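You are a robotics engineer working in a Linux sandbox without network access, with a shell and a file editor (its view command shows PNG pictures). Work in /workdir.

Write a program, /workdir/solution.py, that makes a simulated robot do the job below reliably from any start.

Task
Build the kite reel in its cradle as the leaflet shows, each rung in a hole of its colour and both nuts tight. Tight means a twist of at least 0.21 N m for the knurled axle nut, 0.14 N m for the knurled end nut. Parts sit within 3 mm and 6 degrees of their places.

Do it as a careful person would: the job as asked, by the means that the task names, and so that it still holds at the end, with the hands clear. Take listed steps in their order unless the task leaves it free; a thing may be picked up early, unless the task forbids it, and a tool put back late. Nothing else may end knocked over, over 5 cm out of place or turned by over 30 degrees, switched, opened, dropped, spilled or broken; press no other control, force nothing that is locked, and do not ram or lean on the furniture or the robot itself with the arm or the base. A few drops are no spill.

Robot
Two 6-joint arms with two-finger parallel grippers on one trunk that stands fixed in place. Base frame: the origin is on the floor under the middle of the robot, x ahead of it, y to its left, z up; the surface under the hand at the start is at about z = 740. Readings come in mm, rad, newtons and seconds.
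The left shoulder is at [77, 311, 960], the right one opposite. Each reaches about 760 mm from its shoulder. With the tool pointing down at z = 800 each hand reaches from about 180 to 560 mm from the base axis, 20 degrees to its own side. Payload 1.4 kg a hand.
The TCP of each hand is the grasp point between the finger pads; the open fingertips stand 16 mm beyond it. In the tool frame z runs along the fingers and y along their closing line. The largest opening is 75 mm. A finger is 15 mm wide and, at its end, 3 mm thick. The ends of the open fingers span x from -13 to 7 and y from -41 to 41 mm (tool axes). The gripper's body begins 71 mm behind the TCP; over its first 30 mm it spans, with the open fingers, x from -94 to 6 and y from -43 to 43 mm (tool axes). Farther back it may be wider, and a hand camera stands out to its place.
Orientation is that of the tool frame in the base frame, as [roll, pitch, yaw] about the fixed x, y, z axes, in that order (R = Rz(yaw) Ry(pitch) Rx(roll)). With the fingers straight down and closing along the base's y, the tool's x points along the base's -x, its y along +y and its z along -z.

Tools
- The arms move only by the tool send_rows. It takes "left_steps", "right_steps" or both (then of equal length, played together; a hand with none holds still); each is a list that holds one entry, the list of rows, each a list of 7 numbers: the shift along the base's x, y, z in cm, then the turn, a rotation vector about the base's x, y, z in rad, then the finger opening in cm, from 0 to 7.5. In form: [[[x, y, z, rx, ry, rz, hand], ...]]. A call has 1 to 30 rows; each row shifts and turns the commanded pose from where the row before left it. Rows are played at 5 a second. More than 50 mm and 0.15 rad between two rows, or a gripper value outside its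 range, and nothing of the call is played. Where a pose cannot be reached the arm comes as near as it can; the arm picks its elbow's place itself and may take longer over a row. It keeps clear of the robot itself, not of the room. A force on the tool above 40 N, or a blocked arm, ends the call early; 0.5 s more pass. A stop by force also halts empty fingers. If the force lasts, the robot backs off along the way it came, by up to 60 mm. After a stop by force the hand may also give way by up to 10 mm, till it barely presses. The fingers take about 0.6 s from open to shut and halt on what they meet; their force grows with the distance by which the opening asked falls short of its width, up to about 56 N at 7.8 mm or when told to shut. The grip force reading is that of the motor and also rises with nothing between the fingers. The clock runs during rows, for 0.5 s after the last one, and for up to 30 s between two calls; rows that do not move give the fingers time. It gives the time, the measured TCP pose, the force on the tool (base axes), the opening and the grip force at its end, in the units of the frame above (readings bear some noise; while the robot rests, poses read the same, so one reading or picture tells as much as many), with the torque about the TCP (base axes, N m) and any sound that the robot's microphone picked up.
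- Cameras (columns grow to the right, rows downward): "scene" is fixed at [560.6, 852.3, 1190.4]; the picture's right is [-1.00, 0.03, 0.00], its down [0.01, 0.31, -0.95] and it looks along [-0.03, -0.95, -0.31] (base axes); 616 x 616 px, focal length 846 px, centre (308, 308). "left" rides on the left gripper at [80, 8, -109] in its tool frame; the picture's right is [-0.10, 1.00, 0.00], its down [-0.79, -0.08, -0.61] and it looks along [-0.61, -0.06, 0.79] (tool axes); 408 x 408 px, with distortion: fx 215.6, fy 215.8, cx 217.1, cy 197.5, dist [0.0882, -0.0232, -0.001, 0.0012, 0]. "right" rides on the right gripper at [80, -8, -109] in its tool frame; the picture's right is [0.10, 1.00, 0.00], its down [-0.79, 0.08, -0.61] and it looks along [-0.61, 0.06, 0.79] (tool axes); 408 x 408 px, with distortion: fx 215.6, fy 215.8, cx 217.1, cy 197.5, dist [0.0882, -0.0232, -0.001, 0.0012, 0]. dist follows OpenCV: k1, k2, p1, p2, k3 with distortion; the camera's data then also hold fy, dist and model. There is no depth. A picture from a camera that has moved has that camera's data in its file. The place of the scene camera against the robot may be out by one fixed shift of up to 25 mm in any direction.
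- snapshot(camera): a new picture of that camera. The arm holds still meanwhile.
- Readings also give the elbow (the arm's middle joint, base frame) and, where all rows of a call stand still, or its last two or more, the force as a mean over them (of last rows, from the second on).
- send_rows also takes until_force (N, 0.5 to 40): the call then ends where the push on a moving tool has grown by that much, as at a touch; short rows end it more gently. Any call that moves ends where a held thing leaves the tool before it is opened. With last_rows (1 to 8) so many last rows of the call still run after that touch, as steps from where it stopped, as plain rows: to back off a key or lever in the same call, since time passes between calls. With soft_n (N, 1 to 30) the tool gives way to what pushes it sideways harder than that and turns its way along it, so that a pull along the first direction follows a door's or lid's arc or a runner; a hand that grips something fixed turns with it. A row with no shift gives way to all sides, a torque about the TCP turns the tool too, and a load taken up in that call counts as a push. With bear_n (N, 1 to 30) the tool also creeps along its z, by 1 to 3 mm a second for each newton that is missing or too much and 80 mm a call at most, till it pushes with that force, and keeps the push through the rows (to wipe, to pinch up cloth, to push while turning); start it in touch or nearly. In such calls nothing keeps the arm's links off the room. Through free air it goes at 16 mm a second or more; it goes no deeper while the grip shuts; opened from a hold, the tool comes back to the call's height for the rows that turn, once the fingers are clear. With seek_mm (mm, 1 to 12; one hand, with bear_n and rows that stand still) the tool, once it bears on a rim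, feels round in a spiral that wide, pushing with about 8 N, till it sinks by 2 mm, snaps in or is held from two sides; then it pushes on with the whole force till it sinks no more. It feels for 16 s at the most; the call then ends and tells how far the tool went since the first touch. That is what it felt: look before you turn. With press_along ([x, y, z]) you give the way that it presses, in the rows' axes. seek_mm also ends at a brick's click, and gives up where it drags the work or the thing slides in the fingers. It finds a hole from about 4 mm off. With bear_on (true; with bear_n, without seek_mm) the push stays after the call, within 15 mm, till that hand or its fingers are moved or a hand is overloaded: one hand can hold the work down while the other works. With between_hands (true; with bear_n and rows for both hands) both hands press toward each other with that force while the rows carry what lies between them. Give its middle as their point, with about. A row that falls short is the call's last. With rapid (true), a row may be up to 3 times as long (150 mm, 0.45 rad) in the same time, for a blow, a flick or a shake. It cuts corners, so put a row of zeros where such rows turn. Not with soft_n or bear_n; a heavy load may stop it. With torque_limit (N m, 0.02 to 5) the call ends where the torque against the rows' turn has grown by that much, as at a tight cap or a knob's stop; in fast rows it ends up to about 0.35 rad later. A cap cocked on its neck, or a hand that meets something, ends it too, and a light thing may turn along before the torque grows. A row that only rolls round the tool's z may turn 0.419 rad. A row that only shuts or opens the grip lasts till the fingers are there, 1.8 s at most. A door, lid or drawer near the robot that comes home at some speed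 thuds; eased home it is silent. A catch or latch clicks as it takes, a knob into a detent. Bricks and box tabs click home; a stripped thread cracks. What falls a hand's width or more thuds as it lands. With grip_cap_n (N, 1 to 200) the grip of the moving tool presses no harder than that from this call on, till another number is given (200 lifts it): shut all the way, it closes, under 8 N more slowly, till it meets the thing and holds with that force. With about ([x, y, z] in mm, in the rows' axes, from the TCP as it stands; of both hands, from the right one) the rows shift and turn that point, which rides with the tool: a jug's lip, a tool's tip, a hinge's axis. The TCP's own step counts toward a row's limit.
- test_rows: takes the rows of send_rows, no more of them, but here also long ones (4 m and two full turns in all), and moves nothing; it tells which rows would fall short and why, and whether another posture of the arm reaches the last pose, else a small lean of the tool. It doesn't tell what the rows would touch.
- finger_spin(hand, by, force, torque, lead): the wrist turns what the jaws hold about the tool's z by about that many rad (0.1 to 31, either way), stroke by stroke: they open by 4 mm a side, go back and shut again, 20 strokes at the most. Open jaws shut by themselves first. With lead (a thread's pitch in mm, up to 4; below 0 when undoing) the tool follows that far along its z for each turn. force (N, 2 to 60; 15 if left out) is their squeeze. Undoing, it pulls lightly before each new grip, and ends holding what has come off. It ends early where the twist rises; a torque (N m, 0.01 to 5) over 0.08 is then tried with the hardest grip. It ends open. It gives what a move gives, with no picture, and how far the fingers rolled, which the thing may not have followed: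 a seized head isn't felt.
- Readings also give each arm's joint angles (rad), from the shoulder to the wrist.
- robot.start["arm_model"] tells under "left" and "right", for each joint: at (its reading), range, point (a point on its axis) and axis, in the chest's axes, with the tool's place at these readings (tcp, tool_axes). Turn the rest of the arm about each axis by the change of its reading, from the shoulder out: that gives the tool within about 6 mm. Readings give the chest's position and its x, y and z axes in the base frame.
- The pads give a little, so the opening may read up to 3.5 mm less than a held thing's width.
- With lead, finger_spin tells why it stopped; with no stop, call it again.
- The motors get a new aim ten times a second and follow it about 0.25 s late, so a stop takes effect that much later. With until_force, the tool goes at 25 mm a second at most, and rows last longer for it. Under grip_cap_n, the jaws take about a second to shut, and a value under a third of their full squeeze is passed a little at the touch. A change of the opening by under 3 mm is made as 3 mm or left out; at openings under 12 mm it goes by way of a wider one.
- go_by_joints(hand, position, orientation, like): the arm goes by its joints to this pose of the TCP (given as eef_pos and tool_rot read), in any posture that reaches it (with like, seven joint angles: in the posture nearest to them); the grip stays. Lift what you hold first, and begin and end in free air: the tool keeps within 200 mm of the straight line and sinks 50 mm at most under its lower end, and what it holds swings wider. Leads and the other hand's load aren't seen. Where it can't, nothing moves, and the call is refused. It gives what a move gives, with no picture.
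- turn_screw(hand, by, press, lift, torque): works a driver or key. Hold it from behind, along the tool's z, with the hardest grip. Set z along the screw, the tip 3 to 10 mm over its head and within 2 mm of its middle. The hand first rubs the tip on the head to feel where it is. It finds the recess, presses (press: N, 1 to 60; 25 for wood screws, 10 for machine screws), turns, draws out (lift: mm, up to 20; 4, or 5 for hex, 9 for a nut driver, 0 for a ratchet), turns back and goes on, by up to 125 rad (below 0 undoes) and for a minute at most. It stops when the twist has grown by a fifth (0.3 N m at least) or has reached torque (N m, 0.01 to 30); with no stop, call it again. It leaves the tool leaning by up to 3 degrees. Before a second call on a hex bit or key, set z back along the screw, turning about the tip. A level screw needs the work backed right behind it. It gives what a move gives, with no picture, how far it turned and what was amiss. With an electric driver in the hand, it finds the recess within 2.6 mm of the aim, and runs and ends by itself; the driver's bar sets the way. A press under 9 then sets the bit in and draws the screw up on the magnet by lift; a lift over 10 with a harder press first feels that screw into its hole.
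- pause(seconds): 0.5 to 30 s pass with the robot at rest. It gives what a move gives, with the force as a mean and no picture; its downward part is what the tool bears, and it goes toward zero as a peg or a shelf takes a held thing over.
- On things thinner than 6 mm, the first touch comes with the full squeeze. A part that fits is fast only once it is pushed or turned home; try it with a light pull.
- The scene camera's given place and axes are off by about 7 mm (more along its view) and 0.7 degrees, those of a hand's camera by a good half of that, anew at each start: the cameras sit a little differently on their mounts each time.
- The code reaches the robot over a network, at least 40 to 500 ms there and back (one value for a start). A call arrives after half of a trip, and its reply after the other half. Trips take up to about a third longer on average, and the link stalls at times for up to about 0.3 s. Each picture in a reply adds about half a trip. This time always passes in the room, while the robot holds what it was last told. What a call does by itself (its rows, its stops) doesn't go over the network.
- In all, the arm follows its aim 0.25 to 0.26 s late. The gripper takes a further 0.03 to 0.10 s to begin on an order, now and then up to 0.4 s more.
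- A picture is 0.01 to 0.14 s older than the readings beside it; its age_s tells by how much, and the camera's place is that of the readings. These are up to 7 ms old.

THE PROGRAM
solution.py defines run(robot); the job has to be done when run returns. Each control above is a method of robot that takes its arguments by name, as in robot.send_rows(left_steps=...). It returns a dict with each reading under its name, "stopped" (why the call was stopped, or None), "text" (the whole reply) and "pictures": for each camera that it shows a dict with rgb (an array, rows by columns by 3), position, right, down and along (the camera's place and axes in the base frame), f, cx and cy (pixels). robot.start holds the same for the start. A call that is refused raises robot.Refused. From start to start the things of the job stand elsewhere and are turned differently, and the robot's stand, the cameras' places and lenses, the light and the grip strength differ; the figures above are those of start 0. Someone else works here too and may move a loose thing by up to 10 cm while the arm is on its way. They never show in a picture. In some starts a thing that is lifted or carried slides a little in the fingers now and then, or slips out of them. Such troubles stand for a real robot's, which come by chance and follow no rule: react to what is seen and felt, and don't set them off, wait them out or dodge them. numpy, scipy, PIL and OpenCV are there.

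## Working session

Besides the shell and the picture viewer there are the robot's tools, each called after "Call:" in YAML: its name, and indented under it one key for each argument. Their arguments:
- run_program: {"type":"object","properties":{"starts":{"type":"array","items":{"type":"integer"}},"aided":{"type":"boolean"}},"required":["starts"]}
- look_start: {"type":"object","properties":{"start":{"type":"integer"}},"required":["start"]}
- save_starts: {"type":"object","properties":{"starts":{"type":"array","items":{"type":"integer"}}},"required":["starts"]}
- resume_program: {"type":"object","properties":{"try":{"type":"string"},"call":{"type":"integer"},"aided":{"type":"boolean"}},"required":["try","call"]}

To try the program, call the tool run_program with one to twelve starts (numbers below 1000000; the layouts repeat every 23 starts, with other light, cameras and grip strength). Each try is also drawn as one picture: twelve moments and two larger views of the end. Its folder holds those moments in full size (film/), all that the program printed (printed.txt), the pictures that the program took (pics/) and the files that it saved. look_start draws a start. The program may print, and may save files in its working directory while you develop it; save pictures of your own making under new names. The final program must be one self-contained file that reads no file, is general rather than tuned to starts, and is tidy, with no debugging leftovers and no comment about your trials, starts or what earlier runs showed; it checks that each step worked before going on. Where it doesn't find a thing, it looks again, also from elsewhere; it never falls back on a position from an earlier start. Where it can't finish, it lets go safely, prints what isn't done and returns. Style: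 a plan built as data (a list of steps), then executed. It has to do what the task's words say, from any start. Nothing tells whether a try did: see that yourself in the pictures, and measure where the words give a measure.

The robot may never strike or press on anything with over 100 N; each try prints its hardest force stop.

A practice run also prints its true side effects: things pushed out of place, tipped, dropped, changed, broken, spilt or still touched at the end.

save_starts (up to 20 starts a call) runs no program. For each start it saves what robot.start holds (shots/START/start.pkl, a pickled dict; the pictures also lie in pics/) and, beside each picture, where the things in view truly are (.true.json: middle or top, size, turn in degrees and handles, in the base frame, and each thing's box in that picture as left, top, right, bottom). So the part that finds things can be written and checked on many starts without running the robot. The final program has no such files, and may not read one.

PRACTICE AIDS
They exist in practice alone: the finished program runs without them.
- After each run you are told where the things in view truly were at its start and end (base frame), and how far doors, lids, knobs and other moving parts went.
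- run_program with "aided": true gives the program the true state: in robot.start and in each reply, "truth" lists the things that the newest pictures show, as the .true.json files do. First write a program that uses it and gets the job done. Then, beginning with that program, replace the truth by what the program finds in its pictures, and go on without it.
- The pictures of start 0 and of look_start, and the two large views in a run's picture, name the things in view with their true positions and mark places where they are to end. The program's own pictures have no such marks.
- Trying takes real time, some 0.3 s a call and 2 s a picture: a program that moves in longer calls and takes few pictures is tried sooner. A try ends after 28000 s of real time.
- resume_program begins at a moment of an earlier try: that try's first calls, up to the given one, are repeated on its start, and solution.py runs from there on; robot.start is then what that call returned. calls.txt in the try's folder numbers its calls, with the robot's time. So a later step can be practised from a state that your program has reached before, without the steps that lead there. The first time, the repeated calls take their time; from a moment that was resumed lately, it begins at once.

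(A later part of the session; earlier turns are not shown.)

```bash
cd /workdir; cat src/40_find.py src/50_arm.py
```

```text
# ----------------------------------------------------------------------------
# Finding parts
# ----------------------------------------------------------------------------
def lowest(kind, pose):
    """How far a part reaches below its middle."""
    return kind.height / 2 * abs(pose[2, 2]) + kind.drums[0].radius * np.sin(tilt_of(pose))


def patches(view, kind, level):
    """For each patch of the kind's paint and size: where it lies on that level, and the way it stretches."""
    painted, light = view.paint(kind.paint) > 0.5, view.colour[..., 1] / view.model.wood[1]
    masks = [cv2.morphologyEx(mask.astype(np.uint8), cv2.MORPH_OPEN, np.ones((3, 3), np.uint8))
             for mask in [painted] + [painted & (light > floor) for floor in (0.75, 1.0) if kind is HUB]]
    body, found = kind.drums[0], []
    sizes = np.array([np.pi * body.radius**2, 2 * body.radius * (body.high - body.low)])
    for contour in (c for mask in masks for c in cv2.findContours(mask, cv2.RETR_LIST, cv2.CHAIN_APPROX_NONE)[0]):
        if 8 < len(contour) < 700:
            rim = view.on_level(contour[:, 0].astype(float), level)[:, :2]
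            m = cv2.moments(cv2.convexHull(rim.astype(np.float32)))
            spot = np.array([m["m10"], m["m01"], level * m["m00"]]) / max(m["m00"], 1e-6)
            steep = -unit(spot - place(view.camera))[2]
            if steep > 0.25 and 0.3 * sizes.min() < m["m00"] * steep < 1.6 * sizes.sum():
                found.append((*spot, 0.5 * np.arctan2(2 * m["mu11"], m["mu20"] - m["mu02"])))
    return found


def guesses(kind, views, level, wanted):
    """Spots at which views show a patch, the best attested first, each with the way the patch stretches."""
    found = [(*patch, k) for k, view in enumerate(views) for patch in patches(view, kind, level) if wanted(np.array(patch[:3]))]
    found = np.array(found).reshape(-1, 5)
    near = norm(found[:, None, :2] - found[:, :2], axis=-1) < 6 + 0.1 * kind.height + 0.2 * kind.drums[0].radius
    onlookers = 3 + sum(view.shows(found[:, :3]) & (unit(place(view.camera) - found[:, :3])[:, 2] > 0.4) for view in views)
    while near.any():
        votes = np.array([len(set(found[row, 4])) for row in near])
        group = near[(votes * (votes > 1) / onlookers).argmax()].copy()
        if votes.max() < 2:
            return
        yield found[group, :3].mean(0), np.angle(np.exp(2j * found[group, 3]).sum()) / 2
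        near[group], near[:, group] = False, False


def best_views(views, kind, pose, screens, count):
    """Near views that show most of a part, taken from places well apart."""
    points = carry(pose, kind.skin[::max(1, len(kind.skin) // 24)])
    rays = np.array([place(pose) - place(view.camera) for view in views])
    merit = np.array([view.shows(points, screens).mean() ** 2 for view in views]) * (1 - 2 * unit(rays)[:, 2]) / norm(rays, axis=1)
    chosen = []
    while len(chosen) < count and merit.max() > 3e-4:
        chosen.append(views[merit.argmax()])
        merit *= np.clip(norm(unit(rays) - unit(rays[merit.argmax()]), axis=1) / 0.4, 0, 1) ** 0.5
    return chosen


def agreement(subject):
    """The share of a fitted outline that found an edge, each view counting by the root of its points."""
    weight = np.sqrt(subject.support[:, 0])
    return weight @ subject.support[:, 1] / (weight.sum() + 1.5)


def turned_to_holes(pose, views):
    """The top cheek's pose, spun so that its holes lie on the darkest spots."""
    spins = pose @ turn(Z, rad(np.arange(0, 45, 1.5)))
    holes = carry(spins, HOLES - [0, 0, 2])
    light = sum(lookup(view.colour, view.project(holes)).sum((1, 2)) for view in views)
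    return spins[light.argmin()]


def examine(kind, poses, views, screens):
    """Fits a part from each of the poses; returns the best agreement and the part, or 0 and None."""
    views = best_views(views, kind, poses[0], screens, 4)
    best = (0.0, None)
    for pose in poses if views else ():
        subject = Subject(kind.drums, pose, leeway(4, 3, 8 if kind.height < 20 else 4), screens)
        fit_poses(views, [subject], anchored=False)
        if kind is CHEEK:
            subject = Subject(kind.drums, turned_to_holes(subject.pose, views), leeway(2, 2, 2, 2), screens)
            fit_poses(views, [subject], slide=0, anchored=False)
        best = max(best, (agreement(subject), Part(kind, subject.pose)), key=lambda entry: entry[0])
        if best[0] < 0.25 and tilt_of(pose) < 0.1:
            break
    return best


def bedded(part):
    """The part, put exactly upright on one of its usual levels if it is nearly so."""
    foot = part.pose[2, 3] - part.kind.height / 2
    level = BENCH + min(part.kind.rests, key=lambda rest: abs(BENCH + rest - foot))
    if tilt_of(part.pose) < rad(9) and abs(level - foot) < 4 + part.kind.height / 20:
        part.pose = shift(*place(part.pose)[:2], level + part.kind.height / 2) @ turn(Z, yaw_of(part.pose))
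    return part


def stances(kind):
    """For each way a part may lie: the level of its middle and its turns for a patch that stretches along x."""
    leans = [shift(0, 0, 4) @ turn(Z, a) @ turn(Y, rad(28)) for a in rad(np.arange(0, 360, 60)) if kind in (AXLE_NUT, END_NUT)]
    for rest in kind.rests:
        yield BENCH + rest + kind.height / 2, [np.eye(4)] + leans
    if kind.height > 0.45 * kind.width and kind is not CHEEK:
        headings = (0, 90) if kind.reversible else (0, 90, 180, 270)
        yield BENCH + kind.radius, [turn(Z, a) @ turn(Y, np.pi / 2) for a in rad(headings)]


def apart(a, b):
    """Whether two parts can both be there."""
    return norm(place(a.pose) - place(b.pose)) > 0.8 * (a.kind.radius + b.kind.radius) * (1 - 0.5 * tilt_of(a.pose) / np.pi)


def find(kind, count, views, wanted, screens):
    """Up to that many parts of a kind that the views agree on, the surest first."""
    found, sure = [], 0.45 if kind.height > 60 or kind is CHEEK else 0.62
    tries = ([shift(spot) @ turn(Z, stretch) @ pose for pose in turns] for level, turns in stances(kind)
             for spot, stretch in islice(guesses(kind, views, level, wanted), 3 * count + 6))
    for poses in tries:
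        score, part = examine(kind, poses, views, screens)
        if score > 0.7 * sure and wanted(place(part.pose)) and part.pose[2, 3] - lowest(kind, part.pose) > BENCH - 5:
            rivals = [entry for entry in found if not apart(part, entry[1])]
            if all(score > other for other, _ in rivals):
                found = sorted([entry for entry in found if entry not in rivals] + [(score, part)], key=lambda entry: -entry[0])
        if sum(score > sure for score, _ in found) >= count:
            break
    return [bedded(part) for _, part in found[:count]]


# ----------------------------------------------------------------------------
# The bench from above
# ----------------------------------------------------------------------------
CELL = 4.0
GRID = shift(*np.meshgrid(np.arange(200, 950, CELL), np.arange(-520, 760, CELL), indexing="ij"), BENCH + 8)[..., :3, 3]
CRADLE_HALF = 89.0
WORK_RADIUS = 480.0


def blot(radius):
    return cv2.getStructuringElement(cv2.MORPH_ELLIPSE, (2 * int(radius / CELL) + 1,) * 2)


class BenchMap:
    """Where the boards lie and where the bench is bare. Boards far from the reel belong to another job."""

    def __init__(self, views, disc):
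        total = np.zeros(GRID.shape[:2] + (5,))
        for view in views:
            seen = view.shows(GRID.reshape(-1, 3)).reshape(GRID.shape[:2])
            rays = place(view.camera) - GRID[seen]
            layers = np.dstack([view.colour / view.model.wood, view.paint("board")]).astype(np.float32)
            values = np.c_[lookup(layers, view.project(GRID[seen])), np.ones(len(rays))]
            total[seen] += values * (rays[:, 2] ** 3 / norm(rays, axis=1) ** 5)[:, None]
        mean = total[..., :4] / np.maximum(total[..., 4:], 1e-12)
        local = carry(inverse(disc), GRID)[..., :2]
        cradle = np.abs(local).max(-1) < CRADLE_HALF
        mask = ((mean[..., 3] > 0.22) & (np.abs(local).max(-1) > CRADLE_HALF + 6)).astype(np.uint8)
        self.ours, self.theirs = np.zeros((2,) + cradle.shape, np.uint8)
        contours, nesting = cv2.findContours(mask, cv2.RETR_CCOMP, cv2.CHAIN_APPROX_NONE)
        cv2.fillPoly(mask, [c for c, inner in zip(contours, nesting[0, :, 3] >= 0) if inner and cv2.contourArea(c) * CELL**2 < 3500], 1)
        mask = cv2.morphologyEx(mask, cv2.MORPH_OPEN, np.ones((5, 5), np.uint8))
        for contour in cv2.findContours(mask, cv2.RETR_EXTERNAL, cv2.CHAIN_APPROX_NONE)[0]:
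            column, row = contour[:, 0].mean(0).astype(int)
            if min(cv2.minAreaRect(contour)[1]) * CELL > 32:
                cv2.fillPoly(self.ours if norm(local[row, column]) < 400 else self.theirs, [cv2.convexHull(contour)], 1)
        self.cradle, self.reel = cradle, place(disc)
        shade = np.log(mean[..., :3] + 0.06)
        shade -= np.median(shade[(norm(local, axis=-1) < 250) & ~cradle & (self.ours == 0)], axis=0)
        bare = (np.abs(shade[..., 1]) < 0.45) & (np.abs(shade - shade[..., 1:2]).max(-1) < 0.14) & ~cradle & (self.ours + self.theirs == 0)
        self.room = CELL * cv2.distanceTransform(bare.astype(np.uint8), cv2.DIST_L2, 5)

    def wanted(self, spot):
        """Whether a part of this job can lie there."""
        row, column = np.clip(np.round((spot - GRID[0, 0])[:2] / CELL).astype(int), 0, np.array(GRID.shape[:2]) - 1)
        return 60 < norm((spot - self.reel)[:2]) < WORK_RADIUS and not self.theirs[row, column]

    def points(self, flat_spots):
        """Obstacles: our boards with room for pegs and sockets except round flat parts, and what stands on the others."""
        def dots(mask, every):
            inner = cv2.erode(mask, blot(4)) > 0
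            inner[::every, ::every] = False
            return GRID[(mask > 0) & ~inner]

        boards = dots(self.ours, 2)
        near_flat = (norm(boards[:, None, :2] - flat_spots[:, :2], axis=-1) < 46).any(-1)
        others = dots(self.theirs, 4)[::2]
        behind = others[others[:, 0] > self.reel[0]]
        return np.vstack([boards, boards[~near_flat] + [0, 0, 17], dots(self.cradle.astype(np.uint8), 3) + [0, 0, 5],
                          *(others + [0, 0, z] for z in range(0, 100, 18)), *(behind[::2] + [0, 0, z] for z in range(115, 420, 30))])


# ----------------------------------------------------------------------------
# Moving an arm
# ----------------------------------------------------------------------------
class Trouble(Exception):
    """A step did not go as it should."""


class Lost(Trouble):
    """A part is not where it was taken to be."""


class Stopped(Trouble):
    """The robot ended a move early."""


LINK_RADIUS = 42.0
ROOMY = 30.0
NOWHERE = np.empty((0, 6))
RANDOM = np.random.default_rng(0)


def line(first, last, step):
    """Poses along the straight way between two, the first left out."""
    swing = rotation_between(first, last)
    count = int(np.ceil(max(norm(place(last) - place(first)), 200 * norm(swing), 1e-6) / step))
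    share = np.arange(1, count + 1)[:, None] / count
    poses = shift(place(first) + share * (place(last) - place(first)))
    poses[:, :3, :3] = Rotation.from_rotvec(share * swing).as_matrix() @ first[:3, :3]
    return poses


class Arm:
    """One arm, in true coordinates. What it carries is its load, at the pose grasp in the tool frame."""

    def __init__(self, robot, hand):
        self.robot, self.hand, self.model = robot, hand, ArmModel(hand)
        self.load, self.grasp = None, None
        self.slack = np.zeros(6)
        self.note(robot.start)
        self.sync()
        self.opening = min(self.gap, 75.0)
        self.model.read_mount = inverse(self.read) @ camera_pose(robot.start["pictures"][hand])
        self.model.set(self.model.errors)

    def note(self, reply):
        self.read = shift(reply[self.hand + "_eef_pos"])
        self.read[:3, :3] = Rotation.from_euler("xyz", reply[self.hand + "_tool_rot"]).as_matrix()
        self.gap, self.squeeze = reply[self.hand + "_finger_gap"], reply[self.hand + "_finger_force"]
        self.moment = np.array(reply[self.hand + "_moment"], float)

    @property
    def q(self):
        return self.model.true_joints(self.read) + self.slack

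    @property
    def tool(self):
        return self.model.tool(self.q)

    @property
    def aimed(self):
        return self.model.tool(self.aim)

    def sync(self):
        """Takes the aim to be where the tool is; only right while it presses on nothing."""
        self.aim, self.read_aim = self.q, self.read

    def bearing(self, points):
        away = np.asarray(points)[..., :2] - place(self.model.base)[:2]
        return np.arctan2(away[..., 1], away[..., 0])

    def posture(self, swing, reach, height, tilt):
        """Joint angles with the tool in line with the arm, from the arm's base."""
        return joints(turn(Z, swing) @ shift(reach, 0, height) @ leaning(0, tilt))[0]

    def solids(self, gap=None):
        carried = self.load.solids(self.grasp) if self.load else []
        return hand_solids(self.hand, self.gap if gap is None else gap) + carried

    def bones(self, q):
        """Shoulder, elbow, forearm end and wrist."""
        frames = [self.model.base @ frame for frame in links(q)[:3]]
        return np.stack([0 * place(frames[0]) + place(self.model.base)] + [place(frame) for frame in frames], -2)

    def points(self, q=None):
        """The arm as an obstacle to the other one."""
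        q = self.q if q is None else q
        bones = self.bones(q)
        spine = np.vstack([np.linspace(a, b, 8) for a, b in zip(bones, bones[1:])])
        skin = (spine[:, None] + LINK_RADIUS * np.r_[np.eye(3), -np.eye(3)]).reshape(-1, 3)
        corners = [(solid.corners[:, None] + solid.corners).reshape(-1, 3) / 2 for solid in self.solids()]
        return np.vstack([skin, carry(self.model.tool(q), np.unique(np.vstack(corners).round(-1), axis=0))])

    def clearance(self, q, cloud, solids=None):
        """For each set of joint angles, the least room between the arm and the cloud or the bench."""
        solids = self.solids() if solids is None else solids
        q = np.atleast_2d(q)
        if len(q) > 200:
            return np.concatenate([self.clearance(part, cloud, solids) for part in np.array_split(q, 2)])
        tool = self.model.tool(q)
        corners = np.vstack([solid.corners for solid in solids])
        world = carry(tool, corners)
        room = np.minimum(world[..., 2].min(-1) - BENCH, ROOMY)
        near = cloud[((cloud > world.min((0, 1)) - ROOMY) & (cloud < world.max((0, 1)) + ROOMY)).all(-1)]
        local = carry(inverse(tool), near)
        pose, point = np.nonzero(((local > corners.min(0) - ROOMY) & (local < corners.max(0) + ROOMY)).all(-1))
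        local = local[pose, point]
        for solid in solids:
            np.minimum.at(room, pose, solid.distance(local))
        tall = cloud[cloud[:, 2] > BENCH + 75][::2]
        bones = self.bones(q)
        for a, b in zip(bones.swapaxes(0, 1)[1:], bones.swapaxes(0, 1)[2:]) if len(tall) else ():
            away, along = tall - a[:, None], (b - a)[:, None]
            share = np.clip((away * along).sum(-1, keepdims=True) / (along**2).sum(-1, keepdims=True), 0, 1)
            room = np.minimum(room, norm(away - share * along, axis=-1).min(-1) - LINK_RADIUS)
        return room

    def play(self, q, openings=None, hold=0, **options):
        """Sends the arm through these joint angles, from where it was last aimed."""
        q = np.reshape(q, (-1, 6))
        motor, swing, slack = q.copy(), self.aim[0], self.aim[0] - self.model.true_joints(self.read_aim)[0]
        for row in motor:
            if abs(row[0] - swing) > 0.3 * SWING_BACKLASH:
                swing, slack = row[0], -SWING_BACKLASH * np.sign(row[0] - swing)
            row[0] -= slack
        reads = [self.read_aim, *self.model.read_tool(motor)]
        rows = []
        for a, b, opening in zip(reads, reads[1:], openings or [self.opening] * len(q)):
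            step = np.r_[(place(b) - place(a)) / 10, rotation_between(a, b)]
            count = int(max(norm(step[:3]) / 4.5, norm(step[3:]) / 0.14)) + 1
            self.opening = opening
            rows += [np.r_[step / count, opening / 10].tolist()] * count
        rows += [[0.0] * 6 + [self.opening / 10]] * hold
        swing, before = self.q[0], self.q[0] - self.slack[0]
        for first in range(0, len(rows), 30):
            reply = self.robot.send_rows(**{self.hand + "_steps": [rows[first:first + 30]]}, **options)
            self.note(reply)
            if reply["stopped"]:
                break
        after = self.q[0] - self.slack[0]
        for angle in [a for a in motor[:, 0] if min(abs(a - before), abs(a - after)) > 2 * SWING_BACKLASH] + [after]:
            swing = np.clip(swing, angle - SWING_BACKLASH, angle + SWING_BACKLASH)
        self.slack = np.r_[swing - after, np.zeros(5)]
        self.aim, self.read_aim = q[-1] if len(q) else self.aim, reads[-1]
        if reply["stopped"]:
            self.sync()
        if self.load and (self.gap < 0.5 * self.load.kind.width or "left the tool" in str(reply["stopped"])):
            kind, self.load = self.load.kind, None
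            self.set_fingers(min(kind.width + 12, 75))
            raise Lost(f"the {kind.name} slipped out of the fingers")
        if reply["stopped"]:
            raise Stopped(f"the {self.hand} arm was {reply['stopped']}")

    def feel_for_hole(self):
        """Has the robot search round with the load, which bears on a rim, and push it in."""
        with suppress(Stopped):
            self.play(NOWHERE, hold=3, bear_n=5, seek_mm=4, press_along=[0, 0, -1])
        self.sync()

    def set_fingers(self, opening, **options):
        if opening != self.opening or options:
            self.opening = float(opening)
            self.play(NOWHERE, hold=1, **options)

    def slide(self, tool, step=12.0, hold=0):
        """A straight move of the aim."""
        q, possible = self.model.solve(line(self.aimed, tool, step), spare=0.0)
        if not possible[-1]:
            raise Trouble(f"the {self.hand} arm cannot reach that far")
        self.play(q, hold=hold)

    def settle(self, tool, step=12.0, within=1.0, tries=3):
        """A straight move through free air that ends where the tool is measured to be there."""
        for _ in range(tries):
            self.sync()
            self.slide(tool, step, hold=1)
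            if norm((place(self.tool) - place(tool)) * [1, 1, 0.7]) < within:
                break
        self.sync()

    def retreats(self, q):
        """Postures beside, behind and above q, with the tool turned alike."""
        aside = np.vstack([circle(50, count=6), np.outer([0, -120, -230], [1, 0, 0])]) @ turn(Z, q[0])[:3, :3].T
        tools = shift(np.vstack([aside + [0, 0, up] for up in (25, 80, 160, 250)])) @ self.model.tool(q)
        vias, possible = self.model.solve(tools)
        return vias[possible & (place(tools)[:, 2] < BENCH + 380)]

    def between(self, a, b, step):
        """Joint angles from a to b, easing in and out."""
        length = max(norm(place(self.model.tool(a)) - place(self.model.tool(b))), 260 * np.abs(b - a).max())
        share = np.linspace(0, 1, int(1.4 * length / step) + 3)[1:, None]
        return a + (b - a) * share**2 * (3 - 2 * share)

    def route(self, goal, cloud, margin):
        """The shortest chain of postures to the goal that keeps the margin, or None."""
        ends = np.array([self.q, goal])
        vias = np.vstack([self.retreats(q) for q in ends] + [self.posture(q[0], 300, 90, 1.0)[None] for q in ends])
        nodes = np.vstack([ends, vias[self.clearance(vias, cloud) > 0.6 * margin]])
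        spots, spare = place(self.model.tool(nodes)), self.clearance(ends, cloud)
        cost = 80 + norm(spots[:, None] - spots, axis=-1) + 120 * norm(nodes[:, None] - nodes, axis=-1)
        checked = set()
        while True:
            total, before = dijkstra(cost, indices=1, return_predecessors=True)
            if np.isinf(total[0]):
                return None
            chain = [0]
            while chain[-1] != 1:
                chain.append(before[chain[-1]])
            fresh = [pair for pair in zip(chain, chain[1:]) if pair not in checked]
            if not fresh:
                return nodes[chain]
            i, j = fresh[0]
            q = self.between(nodes[i], nodes[j], 16)
            gone = norm(place(self.model.tool(q))[:, None] - spots[:2], axis=-1)
            if np.any(self.clearance(q, cloud) < np.minimum(margin, (spare - 1.5 + 0.15 * gone).min(-1))):
                cost[i, j] = cost[j, i] = np.inf
            checked |= {(i, j), (j, i)}

    def travel(self, goal, cloud, margin=20.0):
        chain = self.route(goal, cloud, margin)
        chain = self.route(goal, cloud, margin / 2.5) if chain is None else chain
        if chain is None:
            raise Trouble(f"the {self.hand} arm has no clear way")
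        self.sync()
        step = 32.0 if self.load else 44.0
        self.play(np.vstack([self.between(a, b, step) for a, b in zip(chain, chain[1:])]), hold=2)
        self.sync()

    def look(self):
        picture = self.robot.snapshot(camera=self.hand)["pictures"][self.hand]
        return View(picture, self.model, self.hand, self.gap, self.slack)

    def viewpoints(self, points, distance, elevation, azimuth, roll=0.0, count=3000):
        """Joint angles from which the camera sees all the points. Each range is (low, high)."""
        distance, elevation, azimuth, sway, dip, roll = (
            RANDOM.uniform(*span, count) for span in (distance, elevation, azimuth, (-0.7, 0.7), (0, 0.65), (-roll, roll)))
        ray = np.stack([np.cos(elevation) * np.cos(azimuth), np.cos(elevation) * np.sin(azimuth), -np.sin(elevation)], -1)
        tools = leaning(azimuth + sway, CAMERA_SQUINT + dip - elevation, roll)
        tools[:, :3, 3] = points.mean(0) - distance[:, None] * ray - place(tools @ self.model.mount)
        q, possible = self.model.solve(tools, spare=5.0)
        q, tools = q[possible], tools[possible]
        ahead = carry(inverse(tools @ self.model.mount), points)
        seen = (np.abs(ahead[..., :2]) < 0.72 * ahead[..., 2:]).all(-1)
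        for solid in self.solids()[:3]:
            seen &= ~solid.hides(carry(inverse(tools), points), place(self.model.mount), 4.0)
        return q[seen.all(-1)]
```

```bash
cd /workdir; cat src/60_survey.py src/70_grips.py
```

```text
# ----------------------------------------------------------------------------
# Getting to know the arms and the bench
# ----------------------------------------------------------------------------
PARKED = (0.0, 230, 70, 0.3)
FACING_WALL = (0.0, 400, 150, 1.2)
# Postures to look over the bench from: inward swing, reach, height over the shoulder, tilt.
NEAR_LOOKS = [(0.0, 300, 80, 0.15), (0.25, 370, 80, 0.3), (0.5, 310, 80, 0.3)]
FAR_LOOKS = [(0.55, 480, 60, 0.45), (0.25, 490, 50, 0.42), (0.0, 470, 50, 0.36)]


class Workshop:
    """The two arms and all that is known about the bench."""

    def __init__(self, robot):
        self.arms = [Arm(robot, hand) for hand in ("right", "left")]
        self.disc, self.bench = None, None
        self.views, self.parts = [], []

    def other(self, arm):
        return self.arms[arm is self.arms[0]]

    def standing(self, without=None):
        return [part for part in self.parts if part is not without and all(part is not arm.load for arm in self.arms)]

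    def cloud(self, arm, without=None):
        """Points on all that the arm must not touch."""
        points = [self.other(arm).points()] + [part.points() for part in self.standing(without)]
        points += [] if self.disc is None else [carry(self.disc, REEL_POINTS)]
        flat = np.array([place(part.pose) for part in self.parts if part.kind.height < 20]).reshape(-1, 3)
        return np.vstack(points + ([self.bench.points(flat)] if self.bench else []))

    def screens(self, without=None):
        """The bodies that may hide a thing from a camera."""
        return [solid for part in self.standing(without) for solid in part.solids()] + [DISC.solid.at(self.disc @ shift(0, 0, -7))]

    def strike(self, arm, posture):
        swing, *rest = posture
        q = arm.posture(-SIDE[arm.hand] * swing, *rest)
        if np.abs(q - arm.q).max() > 0.06:
            arm.travel(q, self.cloud(arm))

    def park(self, arm):
        self.strike(arm, PARKED)

    def ring_pixels(self, view):
        """Where the rings lie in a view, numbered as in the other views; None if they don't show."""
        seen = sight_disc(view)
        if seen is None:
            return None
        if self.disc is None:
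            self.disc = shift(*place(seen)[:2], DISC_TOP) @ turn(Z, yaw_of(seen))
        quarters = np.round(rotation_between(seen, self.disc)[2] / (np.pi / 2))
        return view.project(carry(seen @ turn(Z, quarters * np.pi / 2), HOLES))

    def calibrate_arm(self, arm):
        """Finds the arm's errors from its own fingertips and from the rings, coming nearer as they get known."""
        tips, rings = [], []

        def look():
            self.views.append(arm.look())
            pixels = self.ring_pixels(self.views[-1])
            rings.extend([] if pixels is None else [(self.views[-1], pixels)])

        def refit():
            while True:
                self.disc, off = calibrate(arm.model, self.disc, rings, tips, loose=arm is self.arms[0])
                if len(rings) <= 5 or off.max() < 0.4:
                    return
                del rings[off.argmax()]

        for swing in (0.0, 0.4, -0.3):
            self.strike(arm, (swing, *FACING_WALL[1:]))
            for opening in (75, 36):
                arm.set_fingers(opening)
                view = arm.look()
                seen = sight_fingers(view)
                tips += [] if seen is None else [(view, *seen)]
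            if len(tips) >= 2:
                break
        arm.set_fingers(0)
        for posture in NEAR_LOOKS + [(swing, 400, 110, 0.55) for swing in (0.3, 0.6, 0.9, 0.0)]:
            if posture in NEAR_LOOKS or not rings:
                self.strike(arm, posture)
                look()
        if not rings or not tips:
            raise Trouble(f"the {arm.hand} camera does not find the reel or its own fingers")
        for distance, margin in [((270, 340), 30)] * 2 + [((210, 280), 20)] * 3 + [((170, 230), 10)] * 8:
            if len(rings) >= 9 and margin == 10:
                break
            refit()
            bearing = arm.bearing(place(self.disc))
            q = arm.viewpoints(carry(self.disc, 1.2 * HOLES), distance, rad([25, 70]), bearing + rad([-45, 45]), roll=0.5)
            wide = self.cloud(arm) + [0, 0, margin]
            wide = np.vstack([wide + offset for offset in circle(margin, count=4)])
            q = q[:400][(arm.clearance(q[:400], wide) > 25) & (place(arm.model.tool(q[:400]))[:, 2] > BENCH + 125 + margin)]
            if len(q):
                novelty = norm((q[:, None] - [view.q for view, _ in rings]) * [2, 1, 1, 1, 1, 0.7], axis=-1).min(-1)
                arm.travel(q[novelty.argmax()], wide)
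                look()
        if len(rings) < 6:
            raise Trouble(f"the {arm.hand} camera sees the reel too poorly")
        refit()
        wood = carry(self.disc, circle(30))
        arm.model.wood = np.median(np.vstack([lookup(view.colour, view.project(wood)) for view, _ in rings]), axis=0)
        self.look_over(arm, FAR_LOOKS)
        for view in self.views:
            view.locate()

    def look_over(self, arm, postures):
        arm.set_fingers(0)
        for posture in postures:
            self.strike(arm, posture)
            self.views.append(arm.look())
        self.park(arm)

    def peer(self, arm, spot, distance, elevation):
        """A list with a picture of the spot, or an empty one if the arm finds no free place to take it from."""
        cloud, screens = self.cloud(arm), self.screens()
        q = arm.viewpoints(spot + circle(50, count=4), distance, rad(elevation), arm.bearing(spot) + rad([-50, 50]))[:80]
        q = q[(arm.clearance(q, cloud) > 25) & (place(arm.model.tool(q))[:, 2] > BENCH + 130)] if len(q) else q
        if not len(q):
            return []
        eyes = place(arm.model.tool(q) @ arm.model.mount)
        arm.travel(q[sum(solid.hides(eyes, spot, 3.0) for solid in screens).argmin()], cloud)
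        return [arm.look()]

    def look_closer(self, spots):
        """Takes a picture of each spot from above, with the nearer arm."""
        for arm in self.arms:
            for spot in spots:
                if arm is min(self.arms, key=lambda arm: norm(spot - place(arm.model.base))):
                    self.views += self.peer(arm, spot, (200, 320), (45, 85))
            self.park(arm)

    def inspect(self, spot):
        """Pictures of a spot on the reel from the side, by both arms."""
        views = []
        for arm in self.arms:
            views += self.peer(arm, spot, (170, 250), (20, 40))
            self.park(arm)
        return views

    def missing(self):
        return [kind for kind, count in KIT.items() if count > sum(part.kind is kind for part in self.parts)]

    def find_parts(self, kinds):
        """Finds the loose parts of these kinds anew in the pictures at hand."""
        self.parts = [part for part in self.parts if part.fitted or part.kind not in kinds]
        for kind in kinds:
            def wanted(spot):
                return self.bench.wanted(spot) and all(apart(Part(kind, shift(spot)), part) for part in self.parts)

            self.parts += find(kind, KIT[kind] - sum(part.kind is kind for part in self.parts), self.views, wanted, self.screens())
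        for part in [part for part in self.parts if part.kind in RUNGS.values() and not part.fitted]:
            score, again = examine(part.kind, [part.pose], self.views, self.screens(part))
            part.pose = bedded(again).pose if score > 0.4 else part.pose

    def take_stock(self):
        """Maps the bench and finds all loose parts, looking from more places while some are missing."""
        self.bench = BenchMap(self.views, self.disc)
        self.find_parts(list(KIT))
        for radius in (200, 300, 130):
            if self.missing():
                spots = carry(self.disc, circle(radius, BENCH - DISC_TOP, 10) @ turn(Z, radius)[:3, :3])
                self.look_closer([spot for spot in spots if self.bench.wanted(spot)])
                self.find_parts(self.missing())

    def survey_again(self):
        self.views = []
        for arm in self.arms:
            self.look_over(arm, NEAR_LOOKS + FAR_LOOKS)
        self.take_stock()


# ----------------------------------------------------------------------------
# Choosing grips
# ----------------------------------------------------------------------------
LEAST_ROOM = 1.8
HEADINGS = turn(Z, rad(np.arange(0, 360, 5)))
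HOVER = (30, 33)
RETREAT = (55, 8)
STROKE_STEP = rad(7.5)


@dataclass
class Seat:
    """Where a part is to rest, the heights over that at which it may catch, and the marks of the reel to steer by."""
    pose: np.ndarray
    snags: list
    marks: list

    @property
    def rise(self):
        return self.snags[0]


@dataclass
class Choice:
    """A way to take a part: with which arm, the tool's pose in the part's frame, and how wide to open."""
    cost: float = np.inf
    arm: Arm = None
    part: Part = None
    grip: np.ndarray = None
    opening: float = 0.0


def grip_pose(kind, tilt, bite, lead):
    tool = leaning(0, rad(tilt))
    return shift(-lead, 0, kind.height / 2 - bite - carry(tool, FINGER.corners)[:, 2].min()) @ tool


def grips(kind):
    """The kind's grips in its own frame, each with a cost for being less liked, the cheapest first."""
    ranked = [(i + 3 * j + k, grip_pose(kind, tilt, bite, lead)) for (i, tilt), (j, bite), (k, lead)
              in product(enumerate(kind.tilts), enumerate(kind.bites), enumerate(kind.leads))]
    return sorted(ranked, key=lambda entry: entry[0])


def release_height(kind, grip):
    """How far above its seat a part is let go, so that the fingers stay clear of what it will rest on."""
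    return max(0.0, 0.5 - kind.height / 2 - carry(grip, FINGER.corners)[:, 2].min())


def way_in(tools):
    """The poses that a hand passes to take a part and lift it."""
    return np.stack([drawn(tools, *way) for way in ((0, 0), (0, 6), (12, 16), HOVER, (0, 30))], -3)


def way_down(tools, rise):
    """The poses that a hand passes to lower a part and leave it."""
    heights = np.linspace(0, rise + 10, int(rise / 35) + 3)
    return np.stack([drawn(tools, 0, up) for up in heights] + [drawn(tools, *RETREAT)], -3)


def strain(arm, chains, cloud, opening):
    """For each chain of tool poses, how tight and awkward it is; infinite where the arm can't follow it."""
    q, possible = arm.model.solve(chains)
    able, cost = possible.all(-1), np.full(len(chains), np.inf)
    if able.any():
        q = q[able]
        room = arm.clearance(q.reshape(-1, 6), cloud, hand_solids(arm.hand, opening)).reshape(q.shape[:2])
        tight = np.where(room > LEAST_ROOM, np.maximum(12 - room, 0) ** 2 / 12, np.inf).mean(1)
        cost[able] = tight + 2 * (q[..., 4] ** 2).max(1) + 0.25 / q[..., 2].min(1)
    return cost


def seating_costs(arm, kind, grip, seat, cloud):
    """The tool's pose on letting go and its strain, for each heading."""
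    tools = drawn(seat.pose @ HEADINGS @ grip, 0, release_height(kind, grip))
    return tools, strain(arm, way_down(tools, seat.rise), cloud, kind.width + 12)


def choose(shop, parts, seat, arms):
    """The easiest way to take one of the parts to the seat."""
    kind, best = parts[0].kind, Choice()
    clouds = {(arm, part): shop.cloud(arm, part) for arm in arms for part in parts}
    for (rank, grip), arm in product(grips(kind), arms):
        if rank + 2 > best.cost:
            break
        seating = seating_costs(arm, kind, grip, seat, clouds[arm, parts[0]])[1]
        seating = np.tile(seating.reshape(kind.turns, -1).min(0), kind.turns)
        for part, (narrow, spare) in product(parts, enumerate((18, 10))) if seating.min() + rank < best.cost else ():
            for flip in (0, np.pi) if kind.reversible and tilt_of(part.pose) > 1 else (0,):
                options = turn(X, flip) @ HEADINGS @ grip
                cost = rank + 2 * narrow + seating + strain(arm, way_in(part.pose @ options), clouds[arm, part], kind.width + spare)
                if cost.min() < best.cost:
                    best = Choice(cost.min(), arm, part, options[cost.argmin()], kind.width + spare)
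    return best


def choose_strokes(shop, nut, travel):
    """The arm and its poses in the nut's frame for turning it clockwise, from the start of a stroke to its end."""
    best, headings = (np.inf, None, None), turn(Z, STROKE_STEP * np.arange(48))
    for arm, (rank, tilt) in product(shop.arms, enumerate((68, 62, 56))):
        options = headings @ grip_pose(nut.kind, tilt, nut.kind.bites[0] + 1, 4.5)
        tools = nut.pose @ options
        chains = np.stack([tools, drawn(tools, 0, -travel), drawn(tools, *HOVER)], -3)
        cost = strain(arm, chains, shop.cloud(arm, nut), nut.kind.width + 12)
        for count in range(4, 15, 2):
            strokes = (np.arange(len(tools))[:, None] - np.arange(count + 1)) % len(tools)
            total = cost[strokes].max(1) + 0.7 * rank + 90 / count
            if total.min() < best[0]:
                best = (total.min(), arm, options[strokes[total.argmin()]])
    return best[1:]
```

```bash
cd /workdir; cat src/75_handling.py src/80_plan.py src/90_run.py
```

```text
# ----------------------------------------------------------------------------
# Taking parts and putting them in
# ----------------------------------------------------------------------------
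CLEAR_OF_ENTRY = 7.0
HOME = 1.1
# Ways in which a part may have slipped in the fingers: along the tool's x and z, and round the closing line.
SLIPS = [(0, 0, 0), (5, 3, 0), (-5, -3, 0), (9, 6, 0), (-3, 5, 0), (0, 0, 14), (0, 0, -14), (5, 3, 14), (5, 3, -14)]


def go_to(shop, arm, tool, without=None):
    q, possible = arm.model.solve(tool, spare=0.0)
    if not possible:
        raise Trouble(f"the {arm.hand} arm cannot reach that far")
    arm.travel(q, shop.cloud(arm, without))


def recheck(shop, part, views, spread, anchored=True):
    """Corrects a part's pose by new views; false if it isn't there."""
    subject = Subject(part.kind.drums, part.pose, spread, shop.screens(part))
    fit_poses(views, [subject], slide=9, anchored=anchored)
    there = agreement(subject) > 0.25
    part.pose = subject.pose if there else part.pose
    return there


def take(shop, choice):
    """Grips a part, looking at it on the way, and lifts it."""
    arm, part, kind = choice.arm, choice.part, choice.part.kind
    upright = tilt_of(part.pose) < 0.1
    spread = leeway(2.5, 1.0, 0.5, 1.0 * (kind is CHEEK) + 1e-3) if upright else leeway(2.5, 2.5, 5)
    arm.set_fingers(choice.opening)
    go_to(shop, arm, drawn(part.pose @ choice.grip, *HOVER), part)
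    tool, views = part.pose @ choice.grip, []
    for _ in range(3):
        views.insert(0, arm.look())
        before = place(part.pose)
        if not recheck(shop, part, views[:1] + views[1:][-1:], spread):
            arm.slide(drawn(tool, *HOVER))
            raise Lost(f"the {kind.name} is no longer where it was")
        tool = shift((place(part.pose) - before) * [1, 1, not upright]) @ tool
        if len(views) > 1 and norm(place(arm.tool) - place(tool)) < 2.0:
            break
        arm.sync()
        if len(views) == 1:
            arm.slide(drawn(tool, 0, 8))
        arm.settle(tool, step=6, within=1.2)
    arm.set_fingers(0, grip_cap_n=kind.squeeze)
    if not -4.0 < arm.gap - kind.width < 3.0:
        arm.set_fingers(choice.opening)
        arm.slide(drawn(tool, *HOVER))
        raise Lost(f"the fingers did not close on the {kind.name}")
    arm.load, arm.grasp = part, inverse(arm.tool) @ part.pose
    arm.grasp[1, 3] = 0.0
    arm.slide(drawn(arm.aimed, 0, 32), step=7)


def watch(shop, arm, mark):
    """Brings the other arm's camera to see the load and the mark under it, across this arm's line of sight."""
    watcher, kind = shop.other(arm), arm.load.kind
    skin = kind.skin[kind.skin[:, 2] < 25 - kind.height / 2]
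    rim = carry(arm.tool @ arm.grasp, skin[norm(skin[:, :2], axis=1) > 0.55 * min(kind.drums[0].radius, 16)][::5])
    below = mark + circle(6, count=6)
    middle = (mark + place(arm.tool @ arm.grasp)) / 2
    watcher.set_fingers(0)
    q = watcher.viewpoints(middle + np.r_[np.eye(3), -np.eye(3)] * max(35, kind.radius), (160, 290),
                           rad([30, 48] if kind is CHEEK else [10, 35]), watcher.bearing(mark) + rad([-70, 70]), roll=0.3, count=6000)
    eyes = place(watcher.model.tool(q) @ watcher.model.mount)
    screens = [solid.at(arm.tool) for solid in hand_solids(arm.hand, arm.gap)] + shop.screens()[:-1]
    screens = [solid for solid in screens if solid.distance(mark) < 150]
    seen = [1 - np.mean([np.any([solid.hides(eyes, point, 1.0) for solid in screens], 0) for point in points], 0) for points in (rim, below)]
    rays, own = unit((eyes - mark) * [1, 1, 0]), unit((place(arm.tool @ arm.model.mount) - mark) * [1, 1, 0])
    merit = seen[0] * (seen[1] + 0.1) * np.abs(np.cross(rays, own)[:, 2]) / norm(eyes - mark, axis=1)
    cloud = shop.cloud(watcher)
    for batch in np.array_split(q[np.argsort(-merit)], len(q) // 100 + 1) if len(q) else ():
        free = batch[watcher.clearance(batch, cloud) > 27]
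        if len(free):
            return watcher.travel(free[0], cloud)
    raise Trouble(f"the {watcher.hand} camera finds no place to watch from")


def seated(arm, seat):
    """The tool's pose, near its present one, that stands the load upright on the seat."""
    kind, held = arm.load.kind, arm.tool @ arm.grasp
    swing = np.cross(held[:3, 2], [0, 0, 1])
    swing = unit(swing) * max(tilt_of(held) - rad(1.2), 0)
    swing[2] = ((yaw_of(seat) - yaw_of(held) + np.pi / 8) % (np.pi / 4) - np.pi / 8) * (kind is CHEEK)
    tool, foot = nudge(np.r_[0, 0, 0, swing]) @ arm.tool, shift(0, 0, -kind.height / 2)
    return shift(place(seat @ foot) - place(tool @ arm.grasp @ foot)) @ tool


def play_in_hand(arm):
    """A gripped part may slide along the pads and swing about their closing line, but hardly across them."""
    pads = turn(Z, np.arctan2(-arm.grasp[1, 0], arm.grasp[1, 1]))[:3, :3]
    return np.kron(np.eye(2), pads) @ np.diag([2.5, 0.7, 2.0, *rad([1.2, 3, 2 * (arm.load.kind is CHEEK) + 1e-3])])


def locate_load(shop, arm, seat, views):
    """Corrects the grasp by what the views show of the load; returns the seat's pose as they see it."""
    kind, middle, fits = arm.load.kind, shift(place(arm.grasp)), []
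    screens = views[0].own_hand + (shop.screens() if seat.marks is RINGS else [])
    for x, z, swing in SLIPS:
        grasp = middle @ shift(x, 0, z) @ turn(Y, rad(swing)) @ inverse(middle) @ arm.grasp
        held = Subject(kind.drums, arm.tool @ grasp, play_in_hand(arm), screens)
        marks = Subject(seat.marks, shop.disc, leeway(2.5, 1.0, 0.1, 2) if seat.marks is RINGS else leeway(3, 0.5, 0.1), screens)
        fit_poses(views, [held, marks], slide=9)
        fits.append((agreement(held), held.pose, marks.pose))
        if fits[0][0] > 0.48:
            break
    score, held, reel = max(fits, key=lambda fit: fit[0] + 0.04 * (fit is fits[0]))
    if score < 0.2:
        raise Trouble(f"the {kind.name} does not show in the fingers")
    arm.grasp = inverse(arm.tool) @ held
    return reel @ inverse(shop.disc) @ seat.pose


def line_up(shop, arm, seat, offset):
    """Hovers the load over its entry as both cameras see it; returns the seat's pose as they see it."""
    for _ in range(4):
        pose = shift(offset) @ locate_load(shop, arm, seat, [arm.look(), shop.other(arm).look()])
        entry = drawn(seated(arm, pose), 0, seat.rise)
        near = norm((place(entry) - place(arm.tool))[:2]) < 3 and norm(rotation_between(entry, arm.tool)) < rad(2.5)
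        arm.sync()
        arm.slide(drawn(entry, 0, CLEAR_OF_ENTRY + 3), step=6)
        arm.sync()
        arm.slide(drawn(entry, 0, CLEAR_OF_ENTRY - 3 * near), step=4, hold=1)
        if near:
            break
    arm.sync()
    return pose


def over(tool, goal):
    return tool[2, 3] - goal[2, 3]


def lower(arm, goal, snags):
    """Lowers the load toward the goal till it catches, gently past the snags; returns how far short it stays."""
    stops = np.r_[np.subtract(snags, 4), np.subtract(snags, 8), -3]
    while (left := over(arm.tool, goal)) > HOME:
        height = over(arm.aimed, goal)
        if left - height > (2.8 if np.abs(stops - height).min() < 3 else 4.5):
            break
        arm.slide(drawn(goal, 0, max(height - 16, -3, *stops[stops < height - 1.5])), step=6)
    return left


def stir(arm, size, press):
    """Presses the load down while circling it once and twisting it to and fro."""
    middle = drawn(arm.aimed, 0, over(arm.tool, arm.aimed) - press)
    axis, phase = shift(place(middle @ arm.grasp)), np.linspace(0, 2 * np.pi, 8)
    ring = shift(size * np.cos(phase), size * np.sin(phase), 0) @ axis @ turn(Z, rad(1.5 * size) * np.sin(phase)) @ inverse(axis)
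    arm.play(arm.model.solve(np.vstack([ring @ middle, [middle]]))[0])
    arm.slide(drawn(middle, 0, min(press - 2, over(arm.tool, middle))))


def work_in(arm, goal, snags):
    """Lowers the load and works it free where it catches; returns how far short of the goal it stays."""
    left, sizes = lower(arm, goal, snags), [1.5, 2.5]
    if left > HOME and arm.load.kind in RUNGS.values():
        arm.slide(drawn(arm.aimed, 0, over(arm.tool, arm.aimed) + 1.5))
        arm.feel_for_hole()
        return over(arm.tool, goal)
    while left > HOME and sizes:
        size = sizes.pop(0)
        stir(arm, size, 4 + 2 * size * (left < snags[0] - 10))
        before, left = left, lower(arm, goal, snags)
        sizes = [1.5, 2.5] if left < before - 8 else sizes
    return left


def is_home(shop, arm, seat, left, release):
    """Whether a load that stays that far short of its goal is in; the cameras judge where a catch feels much the same."""
    if seat.marks is AXLE or release > 0 or left > 8:
        return left <= (HOME if arm.load.kind is CHEEK else 3.5)
    arm.slide(drawn(arm.aimed, 0, max(over(arm.tool, arm.aimed) - 0.5, 0)), hold=1)
    pose = locate_load(shop, arm, seat, [arm.look(), shop.other(arm).look()])
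    return over(arm.tool @ arm.grasp, pose) < min(3.2, 0.55 * seat.rise)


def let_go(arm, pose):
    """Opens the fingers on a part that rests at the pose, and draws them away."""
    part, arm.load = arm.load, None
    part.pose = pose
    arm.set_fingers(min(part.kind.width + 12, 75))
    arm.sync()
    arm.slide(drawn(arm.tool, *RETREAT), hold=1)
    return part


def put(shop, arm, seat):
    """Carries the load to its seat on the reel, works it in and lets go."""
    kind = arm.load.kind
    tools, cost = seating_costs(arm, kind, inverse(arm.grasp), seat, shop.cloud(arm))
    cost[np.arange(len(cost)) % (len(cost) // kind.turns) > 0] = np.inf
    if np.isinf(cost.min()):
        raise Trouble(f"the {kind.name} cannot be seated from this grip")
    hover = drawn(tools[cost.argmin()], 0, seat.rise + CLEAR_OF_ENTRY - release_height(kind, inverse(arm.grasp)))
    go_to(shop, arm, drawn(hover, 0, 10 if arm.model.solve(drawn(hover, 0, 10))[1] else 3))
    arm.slide(hover, step=4, hold=1)
    watch(shop, arm, place(seat.pose) + [0, 0, seat.rise - kind.height / 2])
    for offset in np.vstack([np.zeros((2, 3)), circle(1.2, count=5)[[0, 2, 4, 1, 3]]]):
        pose = line_up(shop, arm, seat, offset)
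        release = release_height(kind, inverse(arm.grasp))
        upright, snags = drawn(seated(arm, pose), 0, release), np.subtract(seat.snags, release)
        for aside, spin in zip([np.zeros(3), *circle(1.2, count=5)[[0, 2, 4, 1, 3]]], rad([0, 1.5, -1.5, 3, -3, 0])):
            goal = shift(aside) @ pose @ turn(Z, spin) @ inverse(pose) @ upright
            left = work_in(arm, goal, snags)
            if is_home(shop, arm, seat, left, release):
                return let_go(arm, seat.pose @ turn(Z, rotation_between(seat.pose, pose)[2]))
            if left > snags[0] - 16:
                break
            arm.slide(drawn(goal, 0, left + 9), step=5)
        arm.slide(drawn(goal, 0, snags[0] + CLEAR_OF_ENTRY + 2), step=7, hold=1)
    raise Trouble(f"the {kind.name} does not go in")


def sits(shop, part, views, sure=0.25):
    """Whether the views show the part upright at the height it should have. Notes how the reel has turned."""
    screens = shop.screens(part)
    seen = Subject(part.kind.drums, part.pose, leeway(1.5, 3, 2), screens)
    rings = Subject(RINGS, shop.disc, leeway(2, 1, 0.1, 2), screens)
    fit_poses(views, [seen, rings] if part.kind in RUNGS.values() else [seen], anchored=False)
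    if part.kind in RUNGS.values() and agreement(rings) > 0.4:
        shop.disc = shop.disc @ turn(Z, rotation_between(shop.disc, rings.pose)[2])
    return agreement(seen) > sure and abs(over(seen.pose, part.pose)) < 3.5 and tilt_of(seen.pose) < rad(7)


def centre_on(shop, arm, nut, stroke):
    """Brings the open fingers round a nut on the axle and finds its middle from both ends of the stroke."""
    middle, spread = len(stroke) // 2, leeway(3, 2.5, 0.3)
    go_to(shop, arm, drawn(nut.pose @ stroke[middle], *HOVER), nut)
    views = [arm.look()]
    if not recheck(shop, nut, views, spread):
        raise Lost(f"the {nut.kind.name} is not on the axle")
    arm.settle(nut.pose @ stroke[middle], step=8, within=1.5)
    for swing in (stroke[middle:], stroke[::-1]):
        arm.play(arm.model.solve(nut.pose @ swing[1:])[0], hold=1)
        views.append(arm.look())
    recheck(shop, nut, views, spread, anchored=False)
    nut.pose = shift(place(nut.pose)) @ turn(Z, yaw_of(nut.pose))
    arm.settle(nut.pose @ stroke[0], step=4, within=1.0, tries=2)


def tighten(shop, nut, thread):
    """Turns a nut down its thread, stroke by stroke, till twice in a row it resists with the twist that is asked."""
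    floor = DISC_TOP + thread.height
    arm, stroke = choose_strokes(shop, nut, max(nut.pose[2, 3] - floor, 0))
    if arm is None:
        raise Trouble(f"no arm can turn the {nut.kind.name}")
    opening, advance = nut.kind.width + 11, thread.pitch * STROKE_STEP / (2 * np.pi)
    arm.set_fingers(opening)
    centre_on(shop, arm, nut, stroke)
    resisted, rows_left = 0, (1.4 * max(nut.pose[2, 3] - floor, 0) + 2) / advance
    while resisted < 2 and rows_left > 0:
        way = arm.model.solve(nut.pose @ stroke)[0]
        back = way[np.abs(way - arm.aim).sum(1).argmin()::-1]
        arm.play([arm.aim, *back, way[0]], [opening] * (len(back) + 1) + [0], grip_cap_n=thread.squeeze)
        if abs(arm.gap - nut.kind.width) > 4:
            break
        sunk = np.minimum(advance * np.arange(1, len(stroke)), max(nut.pose[2, 3] - floor, 0))
        try:
            arm.play(arm.model.solve(shift(0, 0, -sunk) @ nut.pose @ stroke[1:])[0], torque_limit=thread.twist)
            resisted = 0
        except Stopped as stop:
            resisted += "torque" in str(stop) or "twist" in str(stop)
        nut.pose, rows_left = shift(0, 0, -sunk[-1]) @ nut.pose, rows_left - len(sunk)
    arm.set_fingers(opening)
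    arm.sync()
    arm.slide(drawn(arm.tool, *HOVER), hold=1)
    nut.pose[2, 3] = floor
    return resisted >= 2 and sits(shop, nut, [arm.look()])


def set_down(shop, arm):
    """Puts the load on a bare spot of the bench nearby: a rung on its side, other parts upright."""
    kind, cloud = arm.load.kind, shop.cloud(arm)
    stance = turn(Z, -yaw_of(inverse(arm.grasp)) + np.pi)
    stance = turn(Y, np.pi / 2) @ stance if kind in RUNGS.values() else stance
    grip = stance @ inverse(arm.grasp)
    height = max(lowest(kind, stance), 1.5 - carry(grip, np.vstack([s.corners for s in arm.solids()[:2]]))[:, 2].min())
    spots, room = GRID[::5, ::5].reshape(-1, 3) + [0, 0, height - 8], shop.bench.room[::5, ::5].ravel()
    for part in shop.standing():
        room = np.minimum(room, norm((spots - place(part.pose))[:, :2], axis=1) - part.kind.radius)
    out = norm((spots - place(arm.model.base))[:, :2], axis=1)
    remote = norm(spots - place(arm.tool), axis=1) + 3 * np.maximum(kind.radius + 35 - room, 0) + 2 * np.maximum(out - 620, 0)
    remote[(room < kind.radius + 12) | (norm((spots - place(shop.disc))[:, :2], axis=1) > 400)] = np.inf
    for spot in spots[np.argsort(remote)[:min(40, np.isfinite(remote).sum())]]:
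        tools = shift(spot) @ HEADINGS @ grip
        cost = strain(arm, way_down(tools, 10), cloud, kind.width + 12)
        if cost.min() < 12:
            tool = tools[cost.argmin()]
            go_to(shop, arm, drawn(tool, 0, 20))
            arm.settle(drawn(tool, 0, 10))
            lower(arm, tool, [4])
            part = let_go(arm, tool @ arm.grasp)
            part.pose[2, 3] = BENCH + lowest(kind, part.pose)
            return part
    raise Trouble(f"there is no room to set the {kind.name} down")


# ----------------------------------------------------------------------------
# The plan
# ----------------------------------------------------------------------------
@dataclass
class Fit:
    """Puts a part on the axle or into a hole, its middle at that height over the bottom cheek."""
    kind: Kind
    height: float
    hole: int = None

    def __str__(self):
        return f"fit the {self.kind.name}" + ("" if self.hole is None else f" in hole {self.hole}")

    def seat(self, disc):
        foot = DISC_TOP + self.height - self.kind.height / 2
        if self.hole is not None:
            return Seat(disc @ shift(HOLES[self.hole] + [0, 0, self.height]), [DISC_TOP - foot], RINGS)
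        snags = [level - foot for level in (AXLE_TOP, AXLE_SHOULDER, PIN_TOP) if level > foot + 4 and (level != PIN_TOP or self.kind is CHEEK)]
        return Seat(disc @ shift(0, 0, self.height), snags or [AXLE_TOP - foot], SLEEVED_AXLE if foot > AXLE_TOP - 20 else AXLE)

    def do(self, shop):
        parts = [part for part in shop.parts if part.kind is self.kind and not part.fitted]
        if not parts:
            raise Lost(f"no {self.kind.name} is to be seen")
        seat = self.seat(shop.disc)
        choice = choose(shop, parts, seat, shop.arms)
        if choice.arm is None:
            raise Trouble(f"no arm can bring the {self.kind.name} to its place")
        arm, part = choice.arm, choice.part
        shop.park(shop.other(arm))
        take(shop, choice)
        try:
            put(shop, arm, seat)
            part.fitted = sits(shop, part, [each.look() for each in shop.arms if each is arm or seat.marks is not RINGS])
        except Lost as trouble:
            print(f"Looking for it, as {trouble}.")
            part.pose = seat.pose
        shop.park(shop.other(arm))
        shop.park(arm)
        part.fitted = part.fitted or sits(shop, part, shop.inspect(place(seat.pose)), sure=0.36)
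        if not part.fitted:
            raise Lost(f"the {self.kind.name} does not sit in its place")


@dataclass
class Tighten:
    """Turns a nut down its thread to about that height, till it takes that twist from fingers with that squeeze."""
    kind: Kind
    height: float
    pitch: float
    twist: float
    squeeze: float

    def __str__(self):
        return f"tighten the {self.kind.name}"

    def do(self, shop):
        nut = next(part for part in shop.parts if part.kind is self.kind)
        tight = tighten(shop, nut, self)
        for arm in shop.arms:
            shop.park(arm)
        if not tight:
            raise Trouble(f"the {self.kind.name} does not get tight")


def make_plan(disc):
    """The leaflet's steps. The far holes come first, as the hand has to pass over the near ones."""
    holes = np.argsort(-carry(disc, HOLES)[:, 0])
    return [
        Fit(HUB, 25.0),
        *(Fit(RUNGS[HOLE_COLOURS[hole]], 24.3, hole) for hole in holes),
        Fit(CHEEK, 61.0),
        Fit(STEEL, 74.3),
        Fit(AXLE_NUT, 90.3),
        Tighten(AXLE_NUT, 83.3, pitch=1.25, twist=0.26, squeeze=50),
        Fit(GUARD, 92.8),
        Fit(SLEEVE, 130.3),
        Fit(NYLON, 167.3),
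        Fit(END_NUT, 186.3),
        Tighten(END_NUT, 180.3, pitch=1.0, twist=0.18, squeeze=38),
    ]


def stand_down(shop):
    """Sets down what is held and parks both arms."""
    for arm in sorted(shop.arms, key=lambda arm: arm.load is not None):
        if arm.load:
            set_down(shop, arm)
        shop.park(arm)


def carry_out(shop, step):
    for tries_left in range(4, -1, -1):
        try:
            return step.do(shop)
        except Trouble as trouble:
            if not tries_left:
                raise
            print(f"Trying again to {step}: {trouble}.")
        stand_down(shop)
        shop.survey_again()


def run(robot):
    shop, to_do = Workshop(robot), ["find the reel and its parts"]
    try:
        for arm in shop.arms:
            shop.park(arm)
        for arm in shop.arms:
            shop.calibrate_arm(arm)
        shop.take_stock()
        to_do = make_plan(shop.disc)
        while to_do:
            carry_out(shop, to_do[0])
            del to_do[0]
        print("The reel is built.")
    except (Trouble, robot.Refused) as trouble:
        print(f"Stopped, as {trouble}. Not done: {'; '.join(map(str, to_do))}.")
        stand_down(shop)
```

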